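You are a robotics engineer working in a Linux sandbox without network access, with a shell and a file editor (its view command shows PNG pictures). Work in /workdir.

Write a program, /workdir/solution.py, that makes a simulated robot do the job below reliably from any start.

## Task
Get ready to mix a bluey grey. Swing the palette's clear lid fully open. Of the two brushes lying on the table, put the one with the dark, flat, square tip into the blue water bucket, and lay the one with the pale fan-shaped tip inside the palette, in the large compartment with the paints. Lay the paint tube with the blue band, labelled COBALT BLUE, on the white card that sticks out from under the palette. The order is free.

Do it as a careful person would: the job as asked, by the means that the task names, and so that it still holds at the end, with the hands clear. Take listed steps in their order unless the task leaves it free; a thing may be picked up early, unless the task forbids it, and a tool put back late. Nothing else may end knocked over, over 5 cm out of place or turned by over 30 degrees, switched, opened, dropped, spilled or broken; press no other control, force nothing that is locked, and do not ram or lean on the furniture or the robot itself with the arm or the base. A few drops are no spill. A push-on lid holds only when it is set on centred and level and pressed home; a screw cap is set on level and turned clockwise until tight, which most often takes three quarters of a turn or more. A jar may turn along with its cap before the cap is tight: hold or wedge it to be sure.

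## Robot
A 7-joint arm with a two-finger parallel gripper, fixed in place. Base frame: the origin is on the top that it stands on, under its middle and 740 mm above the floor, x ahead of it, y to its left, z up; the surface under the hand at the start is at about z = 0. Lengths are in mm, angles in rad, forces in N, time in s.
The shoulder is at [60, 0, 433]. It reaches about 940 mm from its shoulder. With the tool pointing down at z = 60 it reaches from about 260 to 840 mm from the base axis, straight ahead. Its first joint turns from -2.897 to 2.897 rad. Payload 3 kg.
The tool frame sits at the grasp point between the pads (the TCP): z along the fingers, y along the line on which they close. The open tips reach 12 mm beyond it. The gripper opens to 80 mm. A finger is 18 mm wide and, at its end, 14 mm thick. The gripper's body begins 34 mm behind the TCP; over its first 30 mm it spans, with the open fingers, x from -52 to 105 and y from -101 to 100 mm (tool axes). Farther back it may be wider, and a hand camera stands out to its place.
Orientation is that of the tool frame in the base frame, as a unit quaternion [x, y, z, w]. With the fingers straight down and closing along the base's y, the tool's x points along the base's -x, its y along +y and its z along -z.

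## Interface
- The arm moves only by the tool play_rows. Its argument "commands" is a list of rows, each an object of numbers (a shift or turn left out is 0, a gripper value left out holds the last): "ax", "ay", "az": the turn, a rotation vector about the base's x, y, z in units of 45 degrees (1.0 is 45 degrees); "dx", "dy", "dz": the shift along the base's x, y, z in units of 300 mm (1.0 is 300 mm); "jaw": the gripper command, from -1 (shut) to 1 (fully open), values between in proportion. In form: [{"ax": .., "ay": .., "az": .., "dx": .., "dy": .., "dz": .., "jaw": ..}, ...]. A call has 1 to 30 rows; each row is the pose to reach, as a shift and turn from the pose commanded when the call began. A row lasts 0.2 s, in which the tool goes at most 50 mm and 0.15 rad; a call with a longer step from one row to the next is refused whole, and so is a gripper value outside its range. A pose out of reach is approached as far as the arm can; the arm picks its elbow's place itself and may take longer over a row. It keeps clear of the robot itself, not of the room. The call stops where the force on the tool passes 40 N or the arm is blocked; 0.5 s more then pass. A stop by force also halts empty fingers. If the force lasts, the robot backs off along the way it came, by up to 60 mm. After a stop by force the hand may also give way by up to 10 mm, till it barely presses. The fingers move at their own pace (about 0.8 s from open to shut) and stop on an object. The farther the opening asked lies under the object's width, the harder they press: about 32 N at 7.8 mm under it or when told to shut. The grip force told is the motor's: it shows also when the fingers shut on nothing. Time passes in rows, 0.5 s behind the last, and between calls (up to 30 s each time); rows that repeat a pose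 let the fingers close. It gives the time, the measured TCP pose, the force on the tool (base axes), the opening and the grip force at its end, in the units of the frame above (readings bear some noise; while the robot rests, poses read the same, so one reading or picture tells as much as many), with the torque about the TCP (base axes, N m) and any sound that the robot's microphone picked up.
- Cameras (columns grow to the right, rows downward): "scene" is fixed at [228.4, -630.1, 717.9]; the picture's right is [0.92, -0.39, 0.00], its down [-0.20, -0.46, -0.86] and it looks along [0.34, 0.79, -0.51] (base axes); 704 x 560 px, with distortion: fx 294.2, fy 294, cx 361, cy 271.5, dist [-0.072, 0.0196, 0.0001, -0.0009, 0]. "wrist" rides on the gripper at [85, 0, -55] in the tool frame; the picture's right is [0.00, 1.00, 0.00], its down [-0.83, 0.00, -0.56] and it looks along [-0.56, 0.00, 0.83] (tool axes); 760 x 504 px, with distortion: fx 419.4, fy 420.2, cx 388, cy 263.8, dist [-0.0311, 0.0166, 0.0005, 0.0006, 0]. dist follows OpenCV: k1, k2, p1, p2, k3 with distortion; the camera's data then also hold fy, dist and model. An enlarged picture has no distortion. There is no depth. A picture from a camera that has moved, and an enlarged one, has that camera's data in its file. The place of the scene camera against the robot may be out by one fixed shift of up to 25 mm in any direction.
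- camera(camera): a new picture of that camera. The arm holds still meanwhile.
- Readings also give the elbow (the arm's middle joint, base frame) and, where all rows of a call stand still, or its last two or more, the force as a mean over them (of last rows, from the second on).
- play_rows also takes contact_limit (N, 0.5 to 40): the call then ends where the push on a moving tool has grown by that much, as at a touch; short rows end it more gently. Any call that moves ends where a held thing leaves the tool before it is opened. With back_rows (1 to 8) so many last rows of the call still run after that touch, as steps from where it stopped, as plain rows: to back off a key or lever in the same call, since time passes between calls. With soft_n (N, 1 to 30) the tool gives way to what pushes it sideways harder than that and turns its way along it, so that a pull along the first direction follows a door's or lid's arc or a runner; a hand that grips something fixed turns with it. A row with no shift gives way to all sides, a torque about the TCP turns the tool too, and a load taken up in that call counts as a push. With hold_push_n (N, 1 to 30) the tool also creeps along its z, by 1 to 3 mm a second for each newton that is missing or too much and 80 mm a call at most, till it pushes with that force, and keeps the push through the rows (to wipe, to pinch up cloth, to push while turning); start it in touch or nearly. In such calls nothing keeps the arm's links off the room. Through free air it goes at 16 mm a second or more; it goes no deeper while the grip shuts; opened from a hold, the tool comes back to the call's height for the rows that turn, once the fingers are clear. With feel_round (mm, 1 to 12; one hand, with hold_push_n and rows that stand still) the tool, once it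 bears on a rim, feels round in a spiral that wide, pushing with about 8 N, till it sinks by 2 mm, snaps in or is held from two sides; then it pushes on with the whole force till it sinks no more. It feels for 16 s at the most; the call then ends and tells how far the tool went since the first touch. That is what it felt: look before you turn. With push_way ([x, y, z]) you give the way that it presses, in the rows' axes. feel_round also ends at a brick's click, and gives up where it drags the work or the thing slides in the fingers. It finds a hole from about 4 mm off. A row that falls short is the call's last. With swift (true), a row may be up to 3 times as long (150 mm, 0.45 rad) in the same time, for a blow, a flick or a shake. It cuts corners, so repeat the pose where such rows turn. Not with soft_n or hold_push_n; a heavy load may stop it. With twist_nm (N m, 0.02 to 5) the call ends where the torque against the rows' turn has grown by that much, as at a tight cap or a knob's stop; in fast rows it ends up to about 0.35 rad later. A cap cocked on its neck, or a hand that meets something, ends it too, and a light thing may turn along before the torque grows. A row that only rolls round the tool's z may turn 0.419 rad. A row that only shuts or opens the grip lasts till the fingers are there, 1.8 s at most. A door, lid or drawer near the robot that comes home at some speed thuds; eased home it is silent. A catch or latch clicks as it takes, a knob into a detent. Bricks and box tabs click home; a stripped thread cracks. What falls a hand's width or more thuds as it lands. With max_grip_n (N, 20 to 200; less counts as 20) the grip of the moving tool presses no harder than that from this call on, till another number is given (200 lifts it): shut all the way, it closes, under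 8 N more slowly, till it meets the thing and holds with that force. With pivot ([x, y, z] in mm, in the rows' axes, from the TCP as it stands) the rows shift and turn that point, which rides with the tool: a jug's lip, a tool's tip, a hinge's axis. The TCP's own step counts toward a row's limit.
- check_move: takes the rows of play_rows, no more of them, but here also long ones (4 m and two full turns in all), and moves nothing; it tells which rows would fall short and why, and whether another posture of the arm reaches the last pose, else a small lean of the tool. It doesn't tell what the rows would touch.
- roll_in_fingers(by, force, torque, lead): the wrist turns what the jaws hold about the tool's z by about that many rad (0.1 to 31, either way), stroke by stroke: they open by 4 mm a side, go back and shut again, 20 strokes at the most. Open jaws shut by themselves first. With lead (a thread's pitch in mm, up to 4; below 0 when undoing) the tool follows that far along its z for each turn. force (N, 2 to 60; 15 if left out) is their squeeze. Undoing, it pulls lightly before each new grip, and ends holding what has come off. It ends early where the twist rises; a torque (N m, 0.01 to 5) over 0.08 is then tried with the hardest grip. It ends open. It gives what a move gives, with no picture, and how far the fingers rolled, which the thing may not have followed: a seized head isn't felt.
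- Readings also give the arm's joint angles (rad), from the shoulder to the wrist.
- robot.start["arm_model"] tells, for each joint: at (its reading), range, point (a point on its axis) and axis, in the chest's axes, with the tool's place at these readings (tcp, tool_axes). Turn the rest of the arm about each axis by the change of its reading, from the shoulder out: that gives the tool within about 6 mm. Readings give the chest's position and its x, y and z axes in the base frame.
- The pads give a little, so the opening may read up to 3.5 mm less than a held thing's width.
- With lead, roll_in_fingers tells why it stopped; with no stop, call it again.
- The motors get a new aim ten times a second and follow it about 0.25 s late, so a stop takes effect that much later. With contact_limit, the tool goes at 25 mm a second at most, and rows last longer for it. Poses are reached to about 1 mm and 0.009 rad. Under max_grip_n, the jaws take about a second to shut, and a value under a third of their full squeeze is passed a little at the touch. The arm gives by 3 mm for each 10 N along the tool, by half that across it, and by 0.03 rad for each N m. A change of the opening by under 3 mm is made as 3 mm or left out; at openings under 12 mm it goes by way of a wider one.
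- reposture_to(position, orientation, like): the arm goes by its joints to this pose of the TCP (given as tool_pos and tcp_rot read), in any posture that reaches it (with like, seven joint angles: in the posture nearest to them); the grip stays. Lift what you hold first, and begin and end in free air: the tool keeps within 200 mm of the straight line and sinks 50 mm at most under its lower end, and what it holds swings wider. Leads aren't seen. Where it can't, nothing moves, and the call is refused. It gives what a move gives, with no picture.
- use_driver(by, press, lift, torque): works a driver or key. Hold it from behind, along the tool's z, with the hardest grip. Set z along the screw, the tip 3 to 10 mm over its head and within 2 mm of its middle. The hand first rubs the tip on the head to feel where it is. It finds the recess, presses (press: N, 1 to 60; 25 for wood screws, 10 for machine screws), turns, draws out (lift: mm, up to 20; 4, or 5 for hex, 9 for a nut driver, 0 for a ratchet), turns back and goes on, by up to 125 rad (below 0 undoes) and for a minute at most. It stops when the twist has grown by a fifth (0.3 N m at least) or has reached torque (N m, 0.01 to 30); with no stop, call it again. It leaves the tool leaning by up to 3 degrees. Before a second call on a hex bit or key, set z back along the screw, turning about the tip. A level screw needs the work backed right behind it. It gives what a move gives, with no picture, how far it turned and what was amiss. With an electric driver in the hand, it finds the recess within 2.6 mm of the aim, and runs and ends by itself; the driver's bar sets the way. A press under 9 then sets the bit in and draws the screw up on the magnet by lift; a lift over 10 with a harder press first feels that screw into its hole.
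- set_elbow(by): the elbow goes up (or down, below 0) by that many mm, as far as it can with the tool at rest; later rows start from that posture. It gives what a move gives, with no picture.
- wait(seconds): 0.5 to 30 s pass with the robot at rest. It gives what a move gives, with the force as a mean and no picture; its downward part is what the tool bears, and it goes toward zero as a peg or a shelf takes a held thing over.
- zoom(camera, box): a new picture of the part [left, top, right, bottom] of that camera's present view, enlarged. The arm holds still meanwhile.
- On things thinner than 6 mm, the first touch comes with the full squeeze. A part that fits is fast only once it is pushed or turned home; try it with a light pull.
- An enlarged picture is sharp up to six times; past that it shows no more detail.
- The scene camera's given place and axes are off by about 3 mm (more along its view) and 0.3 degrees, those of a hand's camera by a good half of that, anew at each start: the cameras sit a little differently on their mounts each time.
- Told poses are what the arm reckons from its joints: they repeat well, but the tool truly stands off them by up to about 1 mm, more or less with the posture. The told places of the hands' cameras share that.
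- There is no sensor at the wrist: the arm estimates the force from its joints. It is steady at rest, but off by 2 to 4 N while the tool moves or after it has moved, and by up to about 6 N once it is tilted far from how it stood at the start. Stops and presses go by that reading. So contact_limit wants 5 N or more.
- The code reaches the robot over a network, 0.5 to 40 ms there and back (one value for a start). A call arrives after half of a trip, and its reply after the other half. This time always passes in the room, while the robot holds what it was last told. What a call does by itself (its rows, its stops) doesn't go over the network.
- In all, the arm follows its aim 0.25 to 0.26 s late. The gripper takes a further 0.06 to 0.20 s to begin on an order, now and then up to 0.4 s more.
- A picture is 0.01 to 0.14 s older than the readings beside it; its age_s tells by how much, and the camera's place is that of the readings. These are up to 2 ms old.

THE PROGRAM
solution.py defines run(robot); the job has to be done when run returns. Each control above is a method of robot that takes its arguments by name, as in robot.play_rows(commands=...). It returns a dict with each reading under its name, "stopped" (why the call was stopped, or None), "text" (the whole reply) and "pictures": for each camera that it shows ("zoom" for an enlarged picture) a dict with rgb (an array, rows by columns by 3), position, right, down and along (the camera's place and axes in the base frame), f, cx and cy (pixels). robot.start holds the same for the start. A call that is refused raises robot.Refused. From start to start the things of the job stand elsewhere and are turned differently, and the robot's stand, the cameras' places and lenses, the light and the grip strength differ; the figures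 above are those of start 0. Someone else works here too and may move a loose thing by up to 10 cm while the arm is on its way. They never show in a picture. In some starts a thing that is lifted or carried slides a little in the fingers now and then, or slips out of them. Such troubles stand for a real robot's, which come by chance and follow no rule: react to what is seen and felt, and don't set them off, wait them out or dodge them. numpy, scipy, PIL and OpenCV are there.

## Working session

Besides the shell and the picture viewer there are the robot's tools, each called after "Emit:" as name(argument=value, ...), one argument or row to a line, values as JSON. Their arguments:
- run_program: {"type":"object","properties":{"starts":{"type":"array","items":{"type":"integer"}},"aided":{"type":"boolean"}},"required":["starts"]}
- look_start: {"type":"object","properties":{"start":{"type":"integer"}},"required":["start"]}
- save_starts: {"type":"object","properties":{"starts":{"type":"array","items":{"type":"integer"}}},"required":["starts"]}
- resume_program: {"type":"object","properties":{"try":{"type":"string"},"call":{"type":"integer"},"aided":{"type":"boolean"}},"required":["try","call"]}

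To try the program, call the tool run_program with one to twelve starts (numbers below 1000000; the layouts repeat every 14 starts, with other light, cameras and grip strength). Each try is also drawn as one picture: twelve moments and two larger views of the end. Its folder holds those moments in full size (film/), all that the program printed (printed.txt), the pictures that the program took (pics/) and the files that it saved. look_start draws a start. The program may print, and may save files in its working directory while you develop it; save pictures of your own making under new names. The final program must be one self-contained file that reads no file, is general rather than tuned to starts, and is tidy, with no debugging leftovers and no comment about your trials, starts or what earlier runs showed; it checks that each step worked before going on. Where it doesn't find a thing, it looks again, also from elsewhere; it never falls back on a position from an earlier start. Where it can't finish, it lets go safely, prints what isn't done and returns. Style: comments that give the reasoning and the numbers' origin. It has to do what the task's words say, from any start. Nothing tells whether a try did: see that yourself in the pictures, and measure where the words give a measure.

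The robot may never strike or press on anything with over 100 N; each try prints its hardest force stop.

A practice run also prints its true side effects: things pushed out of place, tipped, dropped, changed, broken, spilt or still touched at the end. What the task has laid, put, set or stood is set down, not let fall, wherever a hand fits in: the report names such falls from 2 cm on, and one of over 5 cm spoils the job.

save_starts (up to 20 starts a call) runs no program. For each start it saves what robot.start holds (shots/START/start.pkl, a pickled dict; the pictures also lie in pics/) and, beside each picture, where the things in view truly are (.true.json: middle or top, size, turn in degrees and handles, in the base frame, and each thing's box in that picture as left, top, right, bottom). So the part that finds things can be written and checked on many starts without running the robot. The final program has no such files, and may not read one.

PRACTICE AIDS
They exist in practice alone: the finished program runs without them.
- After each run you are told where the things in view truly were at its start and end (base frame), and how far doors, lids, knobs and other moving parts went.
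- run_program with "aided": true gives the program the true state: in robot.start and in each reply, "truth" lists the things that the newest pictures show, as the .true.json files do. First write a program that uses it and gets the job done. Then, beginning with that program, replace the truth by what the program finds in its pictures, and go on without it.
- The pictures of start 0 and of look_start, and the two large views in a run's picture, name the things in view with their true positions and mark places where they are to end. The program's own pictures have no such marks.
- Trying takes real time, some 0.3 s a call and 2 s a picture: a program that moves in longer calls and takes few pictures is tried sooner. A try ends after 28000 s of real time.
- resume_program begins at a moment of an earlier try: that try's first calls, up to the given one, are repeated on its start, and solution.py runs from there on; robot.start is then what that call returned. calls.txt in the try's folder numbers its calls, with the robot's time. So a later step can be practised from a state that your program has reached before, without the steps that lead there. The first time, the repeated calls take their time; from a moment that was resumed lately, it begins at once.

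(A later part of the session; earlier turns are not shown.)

```bash
cd /workdir/dev; cat head.py trace.py p0_things.py p1_geometry.py p2_model.py p3_room.py
```

```text
import copy
import itertools
from collections import namedtuple

import cv2
import numpy as np
from scipy import ndimage, optimize
from scipy.sparse.csgraph import dijkstra
from scipy.spatial.transform import Rotation

import pickle, time  #DEV
KNOWN = {'stopped', 'text', 'time', 'tool_pos', 'tcp_rot', 'force', 'torque', 'gripper_width', 'grip_force', 'joint angles', 'elbow', 'chest position', 'chest axes', 'truth', 'pictures', 'arm_model', 'stops so far'}
LOG = open('log.txt', 'w'); SEEN = {}; TRUTH = {}; NOW = [0]; KEPT = []
def log(*a): print(NOW[0], *a, file=LOG, flush=True)
def note_truth(o):
    ts = [t for t in o.get('truth', []) if 'centre' in t]
    for t in ts:
        n = t['name']
        if n == 'paint tube':
            if 'white' not in SEEN and t['yaw'] in (143, 98, -172): SEEN['white'] = np.array(t['centre'])
            if 'white' in SEEN and np.linalg.norm(SEEN['white'] - t['centre']) < 25: continue
        TRUTH[n] = t
def trace(arm, o):
    NOW[0] = o['time']; note_truth(o)
    extra = {k: v for k, v in o.items() if k not in KNOWN and not k.startswith(('joints allow', 'mean force', 'stopped in'))}
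    if (o['stopped'] and 'as much as was asked' not in o['stopped']) or extra:
        log('!', (o['stopped'] or '')[:60], str(extra)[:100], o['tool_pos'], o['force'], o['gripper_width'])
    for n in ('flat brush', 'fan stippler brush', 'paint tube', 'palette', 'water bucket'):
        if n not in TRUTH: continue
        t = TRUTH[n]; c = np.array(t['centre'])
        if arm.load is not None and np.linalg.norm(c - o['tool_pos']) < 130 and 'pal' not in n and 'wat' not in n: SEEN[n] = c; continue
        if n in SEEN and np.linalg.norm(c - SEEN[n]) > (12 if 'brush' in n else 4):
            log('MOVE', n[:7], SEEN[n].astype(int), '->', c.astype(int), t.get('yaw'), t.get('tilt')); SEEN[n] = c
        SEEN.setdefault(n, c)
def keep(arm, reply, camera):
    note_truth(reply); shot = dict(reply['pictures'][camera]); shot.pop('rgb')
    KEPT.append(dict(time=NOW[0], camera=camera, shot=shot, truth=dict(TRUTH), reading={k: v for k, v in arm.reading.items() if k not in ('pictures', 'truth', 'text')}, held=arm.load is not None))
    pickle.dump(KEPT, open('kept.pkl', 'wb'))
def off(name, frame):
    n = {'fan brush': 'fan stippler brush', 'bucket': 'water bucket'}.get(name, name)
    if n not in TRUTH or frame is None: return ''
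    t = TRUTH[n]; mid = {'paint tube': (23, 0, -4), 'palette': (0, 0, 169), 'water bucket': (0, 0, 93)}.get(n, (100, 0, 0))
    yaw = t['yaw'] + 90 * (n == 'paint tube'); d = (np.degrees(bearing(frame[:3, 0])) - yaw + 180) % 360 - 180
    return f"err {(apply(frame, mid) - t['centre']).round().astype(int)} yaw {d:.0f} pitch {np.degrees(np.arcsin(frame[2, 0])):.0f}/{t['tilt']}"
# --------------------------------------------------------------------------------------
# The things' own measures (mm), taken from close pictures. The table is at z = 0.
# The frames of the card and of the palette's tray lie on the table under the tray's middle:
# x to the front (where the lid's tab is), y along the hinge towards the narrow compartment.
# --------------------------------------------------------------------------------------

CARD_Z = 153.0                                   # the card lies on a chest of drawers
CARD_X, CARD_Y = (-118.0, 127.0), (-226.5, 158.0)
TRAY_X, TRAY_Y, TRAY_RIM_Z = 107.0, 156.0, 186.0
TRAY_FLOOR_Z, PAINT_Z, DIVIDER_Y = 157.0, 166.0, 115.0
TABLE_FRONT, TABLE_END = 540.0, 410.0            # its edges in the card's x and y
PLATE = ((-192, 150), (-134, 220), (78, 100))    # the robot's mounting plate, in the base frame

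HINGE = (-113.0, 0.0, 166.0)
LID_LENGTH, LID_HALF_WIDTH = 229.0, 163.0        # from the hinge to the front skirt
LID_SKIRT, LID_TOP = 24.0, 38.0                  # over the hinge, with the lid shut
TAB_END, TAB_UNDERSIDE = 239.0, 26.0             # likewise from and over the hinge
LID_OPEN = np.radians(109)

BUCKET_HEIGHT, BUCKET_FLOOR_Z = 186.0, 5.0
BUCKET_FOOT, BUCKET_MOUTH, BUCKET_RIM = 76.0, 97.0, 108.0     # radii

# A brush's frame is at its handle's end, with x towards the bristles.
HANDLE, FERRULE, BRUSH = 146.0, 178.0, 200.0     # where each part ends
BRUSH_AXIS_Z = 4.0
# The tube's frame is in the middle of its blue band, with x towards the crimp.
TUBE_CAP, TUBE_CRIMP, TUBE_WIDTH, TUBE_AXIS_Z = -38.0, 76.0, 27.0, 12.0


# --------------------------------------------------------------------------------------
# Geometry. Poses are 4 x 4 matrices in the base frame; lengths are mm, angles rad.
# --------------------------------------------------------------------------------------

UP = np.array([0.0, 0.0, 1.0])
rad = np.radians


def unit(vector):
    vector = np.asarray(vector, float)
    return vector / np.linalg.norm(vector, axis=-1, keepdims=True)


def heading(angle):
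    """The level unit vector at this angle from the x axis."""
    return np.array([np.cos(angle), np.sin(angle), 0.0])


def bearing(vector):
    return np.arctan2(vector[1], vector[0])


def pose(position=(0, 0, 0), turn=(0, 0, 0)):
    """The pose with this origin, turned by this rotation vector."""
    result = np.eye(4)
    result[:3, :3] = cv2.Rodrigues(np.array(turn, float))[0]
    result[:3, 3] = position
    return result


def aimed(position, z, x):
    """The pose with this z axis whose x axis comes as near to the given one as it can."""
    z = unit(z)
    x = unit(np.asarray(x, float) - z * np.dot(x, z))
    result = np.eye(4)
    result[:3] = np.column_stack([x, np.cross(z, x), z, position])
    return result


def shifted(frame, by):
    result = np.array(frame)
    result[..., :3, 3] += by
    return result


def apply(frame, points):
    return np.asarray(points, float) @ frame[:3, :3].T + frame[:3, 3]


def turn_between(start, end):
    return Rotation.from_matrix(end[:3, :3] @ start[:3, :3].T).as_rotvec()


def interpolate(start, end, step, turn_step):
    """Evenly spaced poses on the straight way from start (left out) to end."""
    shift, turn = end[:3, 3] - start[:3, 3], turn_between(start, end)
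    count = int(max(np.linalg.norm(shift) / step, np.linalg.norm(turn) / turn_step)) + 1
    origin = shifted(start, -start[:3, 3])
    return [pose(start[:3, 3] + shift * part, turn * part) @ origin
            for part in np.arange(1, count + 1) / count]


# --------------------------------------------------------------------------------------
# The arm's kinematics and its shape as a set of balls, for many postures at once.
# --------------------------------------------------------------------------------------

TIP = 12.0            # the fingertips reach this far beyond the TCP
FINGER_HALF = 9.0     # half of a finger's width


def hand_balls(opening):
    """Balls (x, y, z, radius) in the tool frame that fill the hand and its camera."""
    balls = [(x, y, -46, 11) for x in (-9, 9) for y in np.linspace(-91, 91, 14)]
    balls += [(0, y, -68, 27) for y in np.linspace(-77, 77, 7)]
    balls += [(0, y, -95, 28) for y in (-72, -40, 40, 76)]
    balls += [(-42, y, z, 14) for y in (-9, 9) for z in (-57, -76)]     # box on the back
    balls += [(90, 0, -67, 19), (66, 0, -78, 10), (46, 0, -88, 10)]     # camera and stalk
    for side in (-1, 1):
        # A finger is 14 mm thick at its end and about 26 mm where it leaves the body.
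        for z, thickness in ((5, 14), (-4, 15), (-13, 21), (-22, 26), (-31, 26)):
            balls += [(x, side * (opening / 2 + thickness - 7), z, 7) for x in (-2.5, 2.5)]
    return np.array(balls, float)


class Kinematics:
    """The arm as robot.start["arm_model"] describes it."""

    def __init__(self, start):
        model = start["arm_model"]
        chest = aimed(start["chest position"], start["chest axes"][2], start["chest axes"][0])
        self.zero = np.array(model["at"])
        self.low, self.high = np.array(model["range"]).T
        self.points = apply(chest, model["point"])
        self.axes = unit(np.array(model["axis"]) @ chest[:3, :3].T)
        self.tool_at_zero = chest @ aimed(model["tcp"], model["tool_axes"][2],
                                          model["tool_axes"][0])
        self.shoulder = self.points[1]
        self.twists = np.zeros((7, 4, 4))
        for twist, point, axis in zip(self.twists, self.points, self.axes):
            twist[:3, :3] = np.cross(np.eye(3), axis)
            twist[:3, 3] = np.cross(point, axis)
        self.links, self.balls = self._link_balls()

    def _link_balls(self):
        """Strings of balls along the links; the radii are read off pictures of the arm."""
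        _, shoulder, upper, elbow, wrist, _, flange = self.points
        a = self.axes
        forearm = wrist - a[4] * np.dot(wrist - elbow, a[4])
        housing = flange + a[6] * np.dot(wrist - flange, a[6])
        tool = self.tool_at_zero
        strings = [  # link, from, to, radius, number of balls
            (1, shoulder - 65 * a[1], shoulder + 65 * a[1], 68, 3),
            (2, shoulder + 90 * a[2], upper - 60 * a[2], 68, 4),
            (3, elbow - 55 * a[3], elbow + 55 * a[3], 62, 3),
            (4, forearm + 40 * a[4], forearm + 140 * a[4], 60, 3),
            (4, forearm + 190 * a[4] + 35 * a[5], wrist + 85 * a[5], 46, 6),
            (5, wrist, wrist + 45 * a[5], 58, 2),
            (5, housing - 35 * a[6], housing + 20 * a[6], 54, 2),
            (6, apply(tool, (0, 0, -150)), apply(tool, (0, 0, -118)), 46, 2),
            (6, apply(tool, (0, -42, -133)), apply(tool, (0, -64, -133)), 30, 2)]
        links, balls = [], []
        for link, first, last, radius, count in strings:
            for centre in np.linspace(first, last, count):
                links.append(link)
                balls.append([*centre, radius])
        return np.array(links), np.array(balls)

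    def motions(self, postures):
        """How each link has moved since the model's readings: (postures, 7, 4, 4)."""
        angles = (np.atleast_2d(postures) - self.zero)[:, :, None, None]
        moves = (np.eye(4) + np.sin(angles) * self.twists
                 + (1 - np.cos(angles)) * (self.twists @ self.twists))
        for joint in range(1, 7):
            moves[:, joint] = moves[:, joint - 1] @ moves[:, joint]
        return moves

    def tool(self, postures):
        return self.motions(postures)[:, 6] @ self.tool_at_zero

    def shape(self, postures, carried):
        """Centres of the links' balls and of those carried in the tool frame, and radii."""
        moves = self.motions(postures)
        own = moves[:, self.links]
        arm = np.einsum("nbij,bj->nbi", own[..., :3, :3], self.balls[:, :3]) + own[..., :3, 3]
        tools = moves[:, 6] @ self.tool_at_zero
        hand = carried[:, :3] @ tools[:, :3, :3].transpose(0, 2, 1) + tools[:, None, :3, 3]
        return np.concatenate([arm, hand], axis=1), np.r_[self.balls[:, 3], carried[:, 3]]

    def slack(self, postures):
        """The least distance of any joint from the ends of its range."""
        return np.minimum(postures - self.low, self.high - postures).min(axis=-1)

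    def solve(self, targets, seeds, rounds=60, centring=0.0):
        """Damped least squares from each seed; gives the postures and which of them arrived.

        With centring, the spare seventh freedom draws the joints away from their limits.
        """
        postures = np.array(seeds, float)
        middle, half = (self.high + self.low) / 2, (self.high - self.low) / 2
        arrived = np.zeros(len(postures), bool)
        busy = np.arange(len(postures))
        for round_ in range(rounds):
            moves = self.motions(postures[busy])
            tools = moves[:, 6] @ self.tool_at_zero
            turn = targets[busy, :3, :3] @ tools[:, :3, :3].transpose(0, 2, 1)
            # 300 mm count as much as 1 rad, which is about the arm's lever.
            error = np.hstack([(targets[busy, :3, 3] - tools[:, :3, 3]) / 300,
                               Rotation.from_matrix(turn).as_rotvec()])
            near = np.abs(error).max(axis=1) < 2e-3
            drawing = centring > 0 and round_ < rounds // 2
            if not drawing:
                arrived[busy[near]] = True
                busy, moves, tools, error = busy[~near], moves[~near], tools[~near], error[~near]
                if not len(busy):
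                    break
            axes = np.einsum("njab,jb->nja", moves[..., :3, :3], self.axes)
            points = np.einsum("njab,jb->nja", moves[..., :3, :3], self.points) + moves[..., :3, 3]
            columns = np.concatenate([np.cross(axes, tools[:, None, :3, 3] - points) / 300, axes], 2)
            drift = -centring * drawing * ((postures[busy] - middle) / half) ** 5
            error -= np.einsum("nj,njk->nk", drift, columns)
            normal = columns.transpose(0, 2, 1) @ columns + 1e-3 * np.eye(6)
            step = drift + (columns @ np.linalg.solve(normal, error[..., None]))[..., 0]
            step /= np.maximum(1, np.abs(step).max(axis=1, keepdims=True) / 0.4)
            postures[busy] = np.clip(postures[busy] + step, self.low + 0.03, self.high - 0.03)
        return postures, arrived


# --------------------------------------------------------------------------------------
# What the arm has to keep clear of, and the search for postures and ways that do.
# --------------------------------------------------------------------------------------

def box(frame, xs, ys, zs):
    """The signed distance from a box that is given by its spans in a frame."""
    spans = np.array([xs, ys, zs], float)
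    middle, half = apply(frame, spans.mean(axis=1)), np.ptp(spans, axis=1) / 2

    def distance(points):
        x, y, z = (np.abs((points - middle) @ frame[:3, :3]) - half).T
        outside = np.maximum(x, 0) ** 2 + np.maximum(y, 0) ** 2 + np.maximum(z, 0) ** 2
        return np.sqrt(outside) + np.minimum(np.maximum(np.maximum(x, y), z), 0)
    return distance


def turned_shape(centre, *outline):
    """The distance from a round thing; outline: (radius, z, radius, z, half thickness) lines."""
    def distance(points):
        radius = np.hypot(points[:, 0] - centre[0], points[:, 1] - centre[1])
        least = np.inf
        for r0, z0, r1, z1, half in outline:
            dr, dz = r1 - r0, z1 - z0
            part = np.clip(((radius - r0) * dr + (points[:, 2] - z0) * dz) / (dr**2 + dz**2), 0, 1)
            gap = np.hypot(radius - r0 - part * dr, points[:, 2] - z0 - part * dz) - half
            least = np.minimum(least, gap)
        return least
    return distance


def lid_frame(tray, angle):
    """The lid's frame: on the hinge, x towards the tab, z through the lid's top."""
    return tray @ pose(HINGE, (0, -angle, 0))


class Room:
    """Named solids, each a function that gives the distances of points from it."""

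    def __init__(self, kinematics):
        base = np.eye(4)
        self.column = turned_shape(kinematics.shoulder, (0, 130, 0, 400, 88))
        self.solids = {
            "table": lambda points: points[:, 2],
            "plate": box(base, *PLATE),
            "pedestal": turned_shape((0, 0), (115, 0, 115, 80, 10), (0, 40, 80, 40, 40)),
            "post": turned_shape((-170, 165), (0, 100, 0, 1200, 45))}

    def set_furniture(self, card):
        """The chest under the card, the easel behind it and the cluttered ends of the table."""
        self.solids.update(
            chest=box(card, (-125, CARD_X[1]), CARD_Y, (0, CARD_Z)),
            knobs=box(card, (0, 146), (-50, -20), (25, 120)),
            easel=box(card, (-700, -183), (-110, 420), (0, 420)),
            canvas=box(card, (-700, -178), (-160, 460), (405, 1200)),
            clutter_behind=box(card, (-700, -330), (-1200, 0), (0, 300)),
            clutter_beside=box(card, (-700, 205), (-1200, -605), (0, 230)),
            chair=box(card, (-700, 260), (520, 1200), (0, 330)))

    def set_palette(self, tray, lid_angles):
        """The tray, and its lid at each of the angles at which it may stand."""
        xs, ys, zs = (-TRAY_X, TRAY_X), (-TRAY_Y, TRAY_Y), (CARD_Z, TRAY_RIM_Z)
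        parts = [box(tray, xs, ys, (CARD_Z, TRAY_FLOOR_Z)),
                 box(tray, (TRAY_X - 6, TRAY_X), ys, zs),
                 box(tray, (-TRAY_X, 6 - TRAY_X), ys, zs),
                 box(tray, xs, (-TRAY_Y, 6 - TRAY_Y), zs),
                 box(tray, xs, (DIVIDER_Y - 3, TRAY_Y), zs),
                 box(tray, (60, 125), (125, 145), (180, 196))]    # a brush handle juts out here
        leaves = [box(lid_frame(tray, angle), (-5, TAB_END), (-LID_HALF_WIDTH, LID_HALF_WIDTH),
                      (LID_SKIRT, LID_TOP)) for angle in lid_angles]
        self.solids["tray"] = lambda points: np.min([part(points) for part in parts], axis=0)
        self.solids["lid"] = lambda points: np.min([leaf(points) for leaf in leaves], axis=0)

    def set_bucket(self, centre):
        """Its wall, its rim, and all round it the place where its wire handle may hang."""
        lip = BUCKET_HEIGHT - 6
        self.solids["bucket"] = turned_shape(
            centre, (BUCKET_FOOT - 2, 0, BUCKET_MOUTH + 2, lip, 4),
            (BUCKET_MOUTH + 5, lip, BUCKET_RIM - 2, lip - 14, 6), (116, 160, 100, 90, 6))

    def distance(self, points, names=None):
        """The least distance of each point from the named solids, or from all of them."""
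        points = np.asarray(points, float)
        gaps = [solid(points.reshape(-1, 3)) for name, solid in self.solids.items()
                if names is None or name in names]
        return np.min(gaps, axis=0).reshape(points.shape[:-1])

    def standing(self):
        """The names of all solids but the table."""
        return self.solids.keys() - {"table"}

    def hides(self, eyes, points):
        """Whether something opaque stands on the line from each eye to its point."""
        lines = np.linspace(*np.broadcast_arrays(eyes, points), 80)[:-2]
        return self.distance(lines, self.solids.keys() - {"lid"}).min(axis=0) < 0


LINK_BERTH = 10.0     # the links are modelled more coarsely than the hand, and the elbow drifts
WAY_BERTH = 30.0      # kept from everything on the way between two places of work


class Planner:
    def __init__(self, kinematics):
        self.kinematics = kinematics
        self.room = Room(kinematics)
        self.random = np.random.default_rng(0)

    def clearance(self, postures, carried, ignore=()):
        """For each posture, the least gap to the room and between the arm's own parts.

        The solids in ignore are ignored by the fingers and what they hold only. Balls with a
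        negative radius mark where a held thing might swing to; they may brush the table.
        """
        postures = np.atleast_2d(postures)
        if len(postures) > 400:
            return np.concatenate([self.clearance(part, carried, ignore)
                                   for part in np.array_split(postures, len(postures) // 200)])
        centres, radii = self.kinematics.shape(postures, carried)
        links = np.r_[self.kinematics.links, np.full(len(carried), 7)]
        working = np.r_[np.zeros(len(self.kinematics.links), bool), carried[:, 2] > -35]
        padded = radii + LINK_BERTH * (links < 6)
        points = centres.reshape(-1, 3)
        gaps = self.room.column(points).reshape(len(postures), -1) - padded
        least = gaps[:, links >= 4].min(axis=1)
        for name, solid in self.room.solids.items():
            gaps = solid(points).reshape(len(postures), -1) - padded
            counted = (links > 1) & ~(working & (name in ignore) | (radii < 0) & (name == "table"))
            least = np.minimum(least, gaps[:, counted].min(axis=1))
        # The hand can fold back onto the upper arm, the elbow and the forearm. It always
        # stands close to the forearm's end, so this gap is counted twice as wide.
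        outer, inner = links == 7, links <= 4
        apart = np.linalg.norm(centres[:, outer, None] - centres[:, None, inner], axis=-1)
        apart -= radii[outer, None] + radii[None, inner]
        return np.minimum(least, 2 * apart.min(axis=(1, 2)) + 10)

    def seeds(self, targets, present):
        """Starting postures for each target: the present one and elbow-up ones facing it."""
        wrists = targets[:, :3, 3] - 210 * targets[:, :3, 2] - self.kinematics.shoulder
        family = [(0, 0.2, 0, 1.9, 0, 1.1, -0.8), (0, 0.2, 0, 1.9, 0, 1.1, 1.5),
                  (0, 0.2, 0, 1.9, 0, 1.1, -3.0), (-0.2, 0.4, 0, 1.9, 1.5, 1.2, 0),
                  (0.2, 0.4, 0, 1.9, -1.5, 1.2, -1.5)]
        seeds = np.tile(np.vstack([family, present]), (len(targets), 1, 1))
        seeds[:, :-1, 0] += np.arctan2(wrists[:, 1], wrists[:, 0])[:, None]
        return np.clip(seeds, self.kinematics.low + 0.1, self.kinematics.high - 0.1)

    def follow(self, tracks, key, present, carried, ignore=(), berth=2.0):
        """Postures that take the tool along tracks (candidates, waypoints, 4, 4).

        The hardest waypoint, key, is solved first. From there the joints move as little as
        they can, as the arm's own controller moves them. Gives for each solution the index
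        of its track, its postures and a cost for its nearness to obstacles and joint limits.
        """
        kinematics = self.kinematics
        if not len(tracks):
            return np.zeros(0, int), np.zeros((0, 1, 7)), np.zeros(0)
        tracks = np.array(tracks)
        seeds = self.seeds(tracks[:, key], present)
        index = np.repeat(np.arange(len(tracks)), seeds.shape[1])
        found, good = kinematics.solve(tracks[index, key], seeds.reshape(-1, 7), centring=0.3)
        _, distinct = np.unique(np.c_[index, np.round(found / 0.5)][good], axis=0,
                                return_index=True)
        index, found = index[good][distinct], found[good][distinct]
        count = tracks.shape[1]
        key %= count
        postures = np.repeat(found[:, None], count, axis=1)
        gap = np.full(len(index), np.inf)
        for at in [key, *range(key - 1, -1, -1), *range(key + 1, count)]:
            if not len(index):
                break
            before = postures[:, at + np.sign(key - at)]
            postures[:, at], good = kinematics.solve(tracks[index, at], before, rounds=25)
            good &= np.abs(postures[:, at] - before).max(axis=1) < 0.7
            good &= kinematics.slack(postures[:, at]) > 0.08
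            gap = np.minimum(gap, self.clearance(postures[:, at], carried, ignore))
            good &= gap > berth
            index, postures, gap = index[good], postures[good], gap[good]
        slack = kinematics.slack(postures).min(axis=1)
        # Below about 0.75 rad the elbow is nearly straight and the tool's path gets unsteady.
        stretch = np.maximum(0, 0.95 - postures[:, :, 3].min(axis=1))
        cost = (4 * np.maximum(0, 0.35 - slack) + 3 * stretch
                + 2 * np.exp(-(gap - berth) / 10) + 0.3 * np.abs(postures[:, key, 2]))
        return index, postures, cost

    def way(self, start, goal, carried, risk=None):
        """Postures from start to goal between which the joints can go straight, or None.

        A lazily checked road map. risk rates tool positions that the way should shun.
        """
        kinematics = self.kinematics
        ends = np.array([start, goal])
        end_gaps, end_tools = self.clearance(ends, carried), kinematics.tool(ends)

        def passable(postures):
            # Near its ends the way may be as tight as they are; the berth grows from there.
            travelled = np.abs(postures[:, None] - ends).max(axis=2)
            needed = np.minimum(WAY_BERTH, (end_gaps - 3 + 60 * travelled).min(axis=1))
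            return self.clearance(postures, carried) >= needed

        nodes = ends
        for spread in (0.15, 0.35, 0.7):
            backed = np.array([shifted(tool, up * UP - back * tool[:3, 2]) for tool in end_tools
                               for up in (0, 60, 130, 220) for back in (0, 80)])
            backed, good = kinematics.solve(backed, np.repeat(ends, 8, axis=0))
            pairs = self.random.choice(np.vstack([ends, backed[good]]), (160, 2))
            mixed = pairs[:, 0] + self.random.random((160, 1)) * (pairs[:, 1] - pairs[:, 0])
            fresh = np.vstack([backed[good], mixed + self.random.normal(0, spread, mixed.shape)])
            fresh = fresh[kinematics.slack(fresh) > 0.08]
            nodes = np.vstack([nodes, fresh[passable(fresh)]])
            lengths = np.linalg.norm((nodes[:, None] - nodes) * (1.5, 1.5, 1, 1, .7, .7, .4), axis=2)
            if risk is not None:
                first, second = np.triu_indices(len(nodes))
                rated = np.zeros_like(lengths)
                for part in (1 / 6, 1 / 2, 5 / 6):
                    between = nodes[first] + part * (nodes[second] - nodes[first])
                    rated[first, second] += risk(kinematics.tool(between)) / 3
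                lengths *= 1 + np.maximum(rated, rated.T)
            lengths += 0.25                      # each halt costs a little
            checked = set()
            for _ in range(250):
                _, previous = dijkstra(lengths, indices=1, return_predecessors=True)
                if previous[0] < 0:
                    break
                chain = [0]
                while chain[-1] != 1:
                    chain.append(previous[chain[-1]])
                for a, b in zip(chain, chain[1:]):
                    steps = int(np.abs(nodes[a] - nodes[b]).max() / 0.025) + 2
                    if (a, b) in checked or passable(np.linspace(nodes[a], nodes[b], steps)).all():
                        checked.add((a, b))
                    else:
                        lengths[a, b] = lengths[b, a] = np.inf
                        break
                else:
                    return nodes[chain]
        return None
```

```bash
cd /workdir/dev; cat p4_arm.py p5_picture.py
```

```text
# --------------------------------------------------------------------------------------
# Moving the arm.
# --------------------------------------------------------------------------------------

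class Setback(Exception):
    """A step did not go as planned; the thing has to be looked for again."""


class Lost(Setback):
    """Trying again would not help."""


class Arm:
    def __init__(self, robot):
        self.robot = robot
        self.reading = robot.start
        self.kinematics = Kinematics(robot.start)
        self.planner = Planner(self.kinematics)
        self.load = None          # balls in the tool frame for the thing held, if any
        self.least_width = 0.0    # an opening under this tells that the thing is gone

    @property
    def tool(self):
        result = pose(self.reading["tool_pos"])
        result[:3, :3] = Rotation.from_quat(self.reading["tcp_rot"]).as_matrix()
        return result

    @property
    def posture(self):
        return np.array(self.reading["joint angles"], float)

    @property
    def width(self):
        return max(0.0, self.reading["gripper_width"])

    def carried(self):
        """The hand, its load, and where that would hang if it swung down between the pads."""
        if self.load is None:
            return hand_balls(self.width)
        balls = [hand_balls(self.width), self.load]
        for swing in rad([-60, -40, -20, 20, 40, 60]):
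            swung = apply(pose(turn=(0, swing, 0)), self.load[:, :3])
            lower = swung[:, 2] > self.load[:, 2] + 15
            balls.append(np.c_[swung[lower], np.full(lower.sum(), 10 - WAY_BERTH)])
        return np.vstack(balls)

    def _take(self, reply):
        """Notes a reply's readings; gives why the call was stopped, or None."""
        self.reading = reply
        trace(self, reply)  #DEV
        stopped = reply["stopped"]
        if self.load is not None and (self.width < self.least_width
                                      or "left the tool" in (stopped or "")):
            self.load = None
            raise Setback("it slipped out of the fingers")
        return stopped

    def _rows(self, poses, opening=None):
        # Rows count from the commanded pose, which is the measured one to about 1 mm.
        here, rows = self.tool, []
        if self.load is not None:
            opening = 0          # said anew each time, since a stop by force can slacken the grip
        for target in poses:
            values = np.r_[(target[:3, 3] - here[:3, 3]) / 300, turn_between(here, target) / rad(45)]
            row = dict(zip(("dx", "dy", "dz", "ax", "ay", "az"), values.tolist()))
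            if opening is not None:
                row["jaw"] = opening / 40 - 1
            rows.append(row)
        return rows

    def glide(self, targets, step=25.0, **options):
        """Goes straight through the targets, step mm to a row; gives why it stopped, or None."""
        poses = [self.tool]
        for target in targets:
            poses += interpolate(poses[-1], target, step, min(0.12, step / 150))
        for first in range(1, len(poses), 30):
            stopped = self._take(self.robot.play_rows(
                commands=self._rows(poses[first:first + 30]), **options))
            if stopped:
                return stopped
        return None

    def set_opening(self, opening, **options):
        self._take(self.robot.play_rows(commands=self._rows([self.tool], opening), **options))

    def wait(self, seconds):
        self._take(self.robot.wait(seconds=seconds))

    def travel(self, goal, risk=None):
        """Goes to a posture along a clear way, in hops short enough to be straight."""
        for _ in range(4):
            way = self.planner.way(self.posture, goal, self.carried(), risk)
            if way is None:
                raise Setback("no clear way was found")
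            try:
                if not any(self._hop(posture) for posture in self._hops(way)):
                    return
            except self.robot.Refused as error:
                log("REFUSED", error)  #DEV
                continue
            if np.linalg.norm(self.reading["force"]) > 15:
                break
        raise Setback("the arm was stopped on its way")

    def _hops(self, way):
        for first, last in zip(way, way[1:]):
            tcp = self.kinematics.tool(np.linspace(first, last, 12))[:, :3, 3]
            length = np.linalg.norm(np.diff(tcp, axis=0), axis=1).sum()
            count = int(max(length / 280, np.abs(last - first)[:6].max() / 0.9)) + 1
            yield from np.linspace(first, last, count + 1)[1:]

    def _hop(self, posture):
        target = self.kinematics.tool(posture)[0]
        return self._take(self.robot.reposture_to(
            position=target[:3, 3].tolist(), like=posture.tolist(),
            orientation=Rotation.from_matrix(target[:3, :3]).as_quat().tolist()))

    def picture(self, camera):
        reply = self.robot.camera(camera=camera)
        keep(self, reply, camera)  #DEV
        return self.masked(reply["pictures"][camera])

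    def masked(self, shot):
        """A picture taken in the present posture, with what the arm hides marked in it."""
        centres, radii = self.kinematics.shape(self.posture, hand_balls(self.width))
        hand = slice(len(self.kinematics.links), None)
        centres[0, hand] = apply(self.tool, hand_balls(self.width)[:, :3])   # read, not modelled
        return Picture(shot).blocked_by(centres[0], radii)


# --------------------------------------------------------------------------------------
# Pictures, and the fitting of a thing's outline to them.
# --------------------------------------------------------------------------------------

LIGHT, CRIMSON, GOLD, BLUE, GREEN, TINT = range(6)      # what a picture is read for
SURROUNDINGS = 1400.0      # the arm's reach, a brush's length and a bucket's width


def ramp(values, low, high):
    return np.clip((values - low) / (high - low), 0, 1)


def colour_maps(rgb):
    """How light, crimson, ... each pixel is. Colours are ratios, so exposure drops out."""
    logs = np.log(cv2.GaussianBlur(rgb.astype(np.float32), (0, 0), 0.7) + 10)
    tints = logs - logs.mean(axis=2, keepdims=True)
    # The table, the card and the robot are grey or white: the commonest tint is the cast.
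    samples, cast = tints[::4, ::4].reshape(-1, 3), np.zeros(3, np.float32)
    for width in (0.12, 0.08, 0.05, 0.04):
        near = samples[np.abs(samples - cast).max(axis=1) < width]
        cast = np.median(near, axis=0) if len(near) else cast
    red, green, blue = np.moveaxis(tints - cast, 2, 0)
    # Crimson has more blue than green in it; wood, brass and orange paint have less.
    return [logs.mean(axis=2) / 0.6,
            ramp(red - green, 0.08, 0.45) * ramp(blue - green, -0.08, 0.04),
            ramp(red - blue, 0.10, 0.45) * ramp(green - blue, 0.04, 0.20),
            ramp(blue - (red + green) / 2, 0.15, 0.60) * ramp(blue - green, 0.0, 0.2),
            ramp(green - red, 0.0, 0.20),
            (blue - red) / 0.25]


class Picture:
    def __init__(self, shot):
        self.origin = np.array(shot["position"], float)
        left, _, right = np.linalg.svd([shot["right"], shot["down"], shot["along"]])
        self.axes = left @ right
        self.focal = np.array([shot["f"], shot.get("fy", shot["f"])], float)
        self.centre = np.array([shot["cx"], shot["cy"]], float)
        self.dist = np.array(shot.get("dist", [0] * 5), float)
        self.maps = [np.ascontiguousarray(map_, np.float32) for map_ in colour_maps(shot["rgb"])]
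        self.open = np.ones(shot["rgb"].shape[:2], np.uint8)     # 0 where the view is blocked

    def project(self, points):
        """Pixels of points; those behind or far beside the camera land outside the picture."""
        x, y, depth = np.moveaxis((points - self.origin) @ self.axes.T, -1, 0)
        x, y = x / np.maximum(depth, 1), y / np.maximum(depth, 1)
        square = np.minimum(x * x + y * y, 4)
        k1, k2, p1, p2, k3 = self.dist
        radial = 1 + square * (k1 + square * (k2 + square * k3))
        bent = np.stack([x * radial + 2 * p1 * x * y + p2 * (square + 2 * x * x),
                         y * radial + 2 * p2 * x * y + p1 * (square + 2 * y * y)], axis=-1)
        bent[(depth < 1) | (square >= 4)] = -9
        return (bent * self.focal + self.centre).astype(np.float32)

    def rays(self, pixels):
        matrix = np.vstack([np.c_[np.diag(self.focal), self.centre], UP])
        flat = cv2.undistortPoints(np.array(pixels, float).reshape(-1, 1, 2), matrix, self.dist)
        return unit(np.c_[flat[:, 0], np.ones(len(flat))] @ self.axes)

    def ground(self, pixels, height):
        """The points at this height that these pixels show; very far ones above the horizon."""
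        rays = self.rays(pixels)
        return self.origin + rays * (self.origin[2] - height) / np.maximum(-rays[:, 2:], 1e-3)

    def nearby(self, pixels, height):
        """Like ground, but only those points that lie within the arm's surroundings."""
        points = self.ground(pixels, height) if len(pixels) else np.zeros((0, 3))
        return points[np.linalg.norm(points, axis=1) < SURROUNDINGS]

    def blocked_by(self, centres, radii):
        """A copy in which what these balls cover counts as unseen."""
        result = copy.copy(self)
        result.open = self.open.copy()
        x, y, depth = ((centres - self.origin) @ self.axes.T).T
        for pixel, radius, ahead, off in zip(self.project(centres), radii, depth, np.hypot(x, y)):
            if ahead > radius and off < 2 * ahead:
                size = self.focal[0] * radius / np.sqrt(ahead**2 - radius**2)
                cv2.circle(result.open, (int(pixel[0]), int(pixel[1])), int(size) + 2, 0, -1)
        return result

    def shows(self, pixels):
        return cv2.remap(self.open, np.ascontiguousarray(pixels), None, cv2.INTER_NEAREST)

    def read(self, colour, pixels):
        return cv2.remap(self.maps[colour], np.ascontiguousarray(pixels), None, cv2.INTER_LINEAR)

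    def patches(self, colour, threshold, least_area):
        """The pixels of each connected patch of a colour, the largest patch first."""
        mask = (cv2.GaussianBlur(self.maps[colour], (0, 0), 1.0) > threshold) & (self.open > 0)
        labels, _ = ndimage.label(mask, np.ones((3, 3)))
        patches = [np.argwhere(labels[span] == number + 1)[:, ::-1] + (span[1].start, span[0].start)
                   for number, span in enumerate(ndimage.find_objects(labels))]
        return sorted((patch for patch in patches if len(patch) >= least_area), key=len)[::-1]


def edge(first, last, outward, colour, weight=1.0, count=4, depth=30.0):
    """Spots along an edge on whose inner side there is more of a colour, for depth mm."""
    parts = (np.arange(count)[:, None] + 0.5) / count
    return [[*spot, *unit(outward), depth, colour, weight]
            for spot in np.add(first, parts * np.subtract(last, first))]


def flanks(first, last, colour, weight=1.0, count=4):
    """The edges to both sides of the x axis; first and last are (x, half width, z)."""
    run, rise = last[0] - first[0], last[1] - first[1]
    return [spot for side in (1, -1) for spot in edge(
        np.multiply(first, (1, side, 1)), np.multiply(last, (1, side, 1)), (-rise, side * run, 0),
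        colour, weight, count, depth=(first[1] + last[1]) / 2)]


def ring(centre, radius, colour, weight=1.0, count=6, depth=None):
    """The edge of a level disc."""
    return [[*np.add(centre, radius * heading(angle)), *heading(angle), depth or radius, colour,
             weight] for angle in np.arange(count) * 2 * np.pi / count]


class Outline:
    """A thing's edges in its own frame. A thing that is round about its x or z axis (round_about
    0 or 2) shows its outline across the line of sight, from wherever it is seen."""

    def __init__(self, spots, round_about=None):
        spots = np.array(spots)
        self.points, self.outward = spots[:, :3], spots[:, 3:6]
        self.depths, self.colours, self.weights = spots[:, 6:].T
        self.middle = self.points.mean(axis=0)
        self.round_about = round_about

    def _facing(self, frames, origin):
        turns = frames[:, :3, :3]
        if self.round_about is None:
            return turns
        axis, sight = turns[:, :, self.round_about], origin - frames[:, :3, 3]
        towards = unit(sight - axis * np.sum(sight * axis, axis=1, keepdims=True))
        x, z = (axis, towards) if self.round_about == 0 else (towards, axis)
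        return np.stack([x, np.cross(z, x), z], axis=2)

    def match(self, pictures, frames, spread):
        """How well the edges show at each frame (up to 1), and the share of them in view.

        Each edge is read spread mm, and at least 1.5 pixels, to either side of it.
        """
        frames = np.reshape(frames, (-1, 4, 4))
        total, in_view = np.zeros((2, len(frames)))
        for picture in pictures:
            turns = self._facing(frames, picture.origin).transpose(0, 2, 1)
            points, outward = self.points @ turns + frames[:, None, :3, 3], self.outward @ turns
            sight = points - picture.origin
            distance = np.linalg.norm(sight, axis=2)
            across = np.sqrt(np.maximum(0.1, 1 - (np.sum(sight * outward, axis=2) / distance)**2))
            offset = np.maximum(spread, 1.5 * distance / picture.focal[0] / across)
            inner = picture.project(points - outward * np.minimum(offset, self.depths)[..., None])
            outer = picture.project(points + outward * offset[..., None])
            seen = picture.shows(inner) & picture.shows(outer)
            for colour in np.unique(self.colours).astype(int):
                own = self.colours == colour
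                step = picture.read(colour, inner[:, own]) - picture.read(colour, outer[:, own])
                total += (np.clip(step, -1, 1) * seen[:, own]) @ self.weights[own]
            in_view += seen @ np.abs(self.weights)
        whole = np.abs(self.weights).sum() * len(pictures)
        return total / whole, in_view / whole

    def fit(self, pictures, frame, freedom, spreads):
        """Improves a frame by random trials that close in on the best ones.

        freedom tells how far off it may be, as shifts along and turns about its own axes.
        Gives the frame, its match and the share in view.
        """
        random = np.random.default_rng(0)
        mean, scatter = np.zeros(6), np.diag(np.array(freedom, float))

        def moved(changes):
            moves = np.tile(np.eye(4), (len(changes), 1, 1))
            moves[:, :3, :3] = Rotation.from_rotvec(changes[:, 3:]).as_matrix()
            moves[:, :3, 3] = changes[:, :3] + self.middle - moves[:, :3, :3] @ self.middle
            return frame @ moves

        for spread in spreads:
            noise = random.normal(size=(60 * np.count_nonzero(freedom), 6))
            changes = mean + noise @ scatter.T
            order = np.argsort(-self.match(pictures, moved(changes), spread)[0])
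            best = noise[order[:len(order) // 8]]
            mean = mean + scatter @ best.mean(axis=0)
            scatter = scatter @ np.linalg.cholesky(0.8 * np.cov(best.T) + 0.2 * np.eye(6))
        frame = moved(mean[None])[0]
        match, in_view = self.match(pictures, frame, spreads[-1])
        return frame, match[0], in_view[0]

    def search(self, pictures, guesses, freedom, spreads, tries=4):
        """Fits the most promising of many guesses that differ; the best result comes first."""
        guesses, results = np.reshape(guesses, (-1, 4, 4)), []
        matches = np.concatenate([np.zeros(0)] + [
            self.match(pictures, guesses[first:first + 2000], spreads[0])[0]
            for first in range(0, len(guesses), 2000)])
        while len(results) < tries and np.any(matches > 0):
            chosen = guesses[np.argmax(matches)]
            results.append(self.fit(pictures, chosen, freedom, spreads))
            matches[(np.linalg.norm(guesses[:, :3, 3] - chosen[:3, 3], axis=1) < 30)
                    & (guesses[:, :3, 0] @ chosen[:3, 0] > 0.95)] = 0
        return sorted(results, key=lambda result: -result[1])


def turned_about(places, anchor, turns):
    """Level frames, turned every way, that have their point anchor at one of the places."""
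    rounds = np.array([pose(turn=UP * angle) @ pose(np.negative(anchor))
                       for angle in np.arange(turns) * 2 * np.pi / turns])
    return np.reshape([shifted(rounds, place) for place in places], (-1, 4, 4))
```

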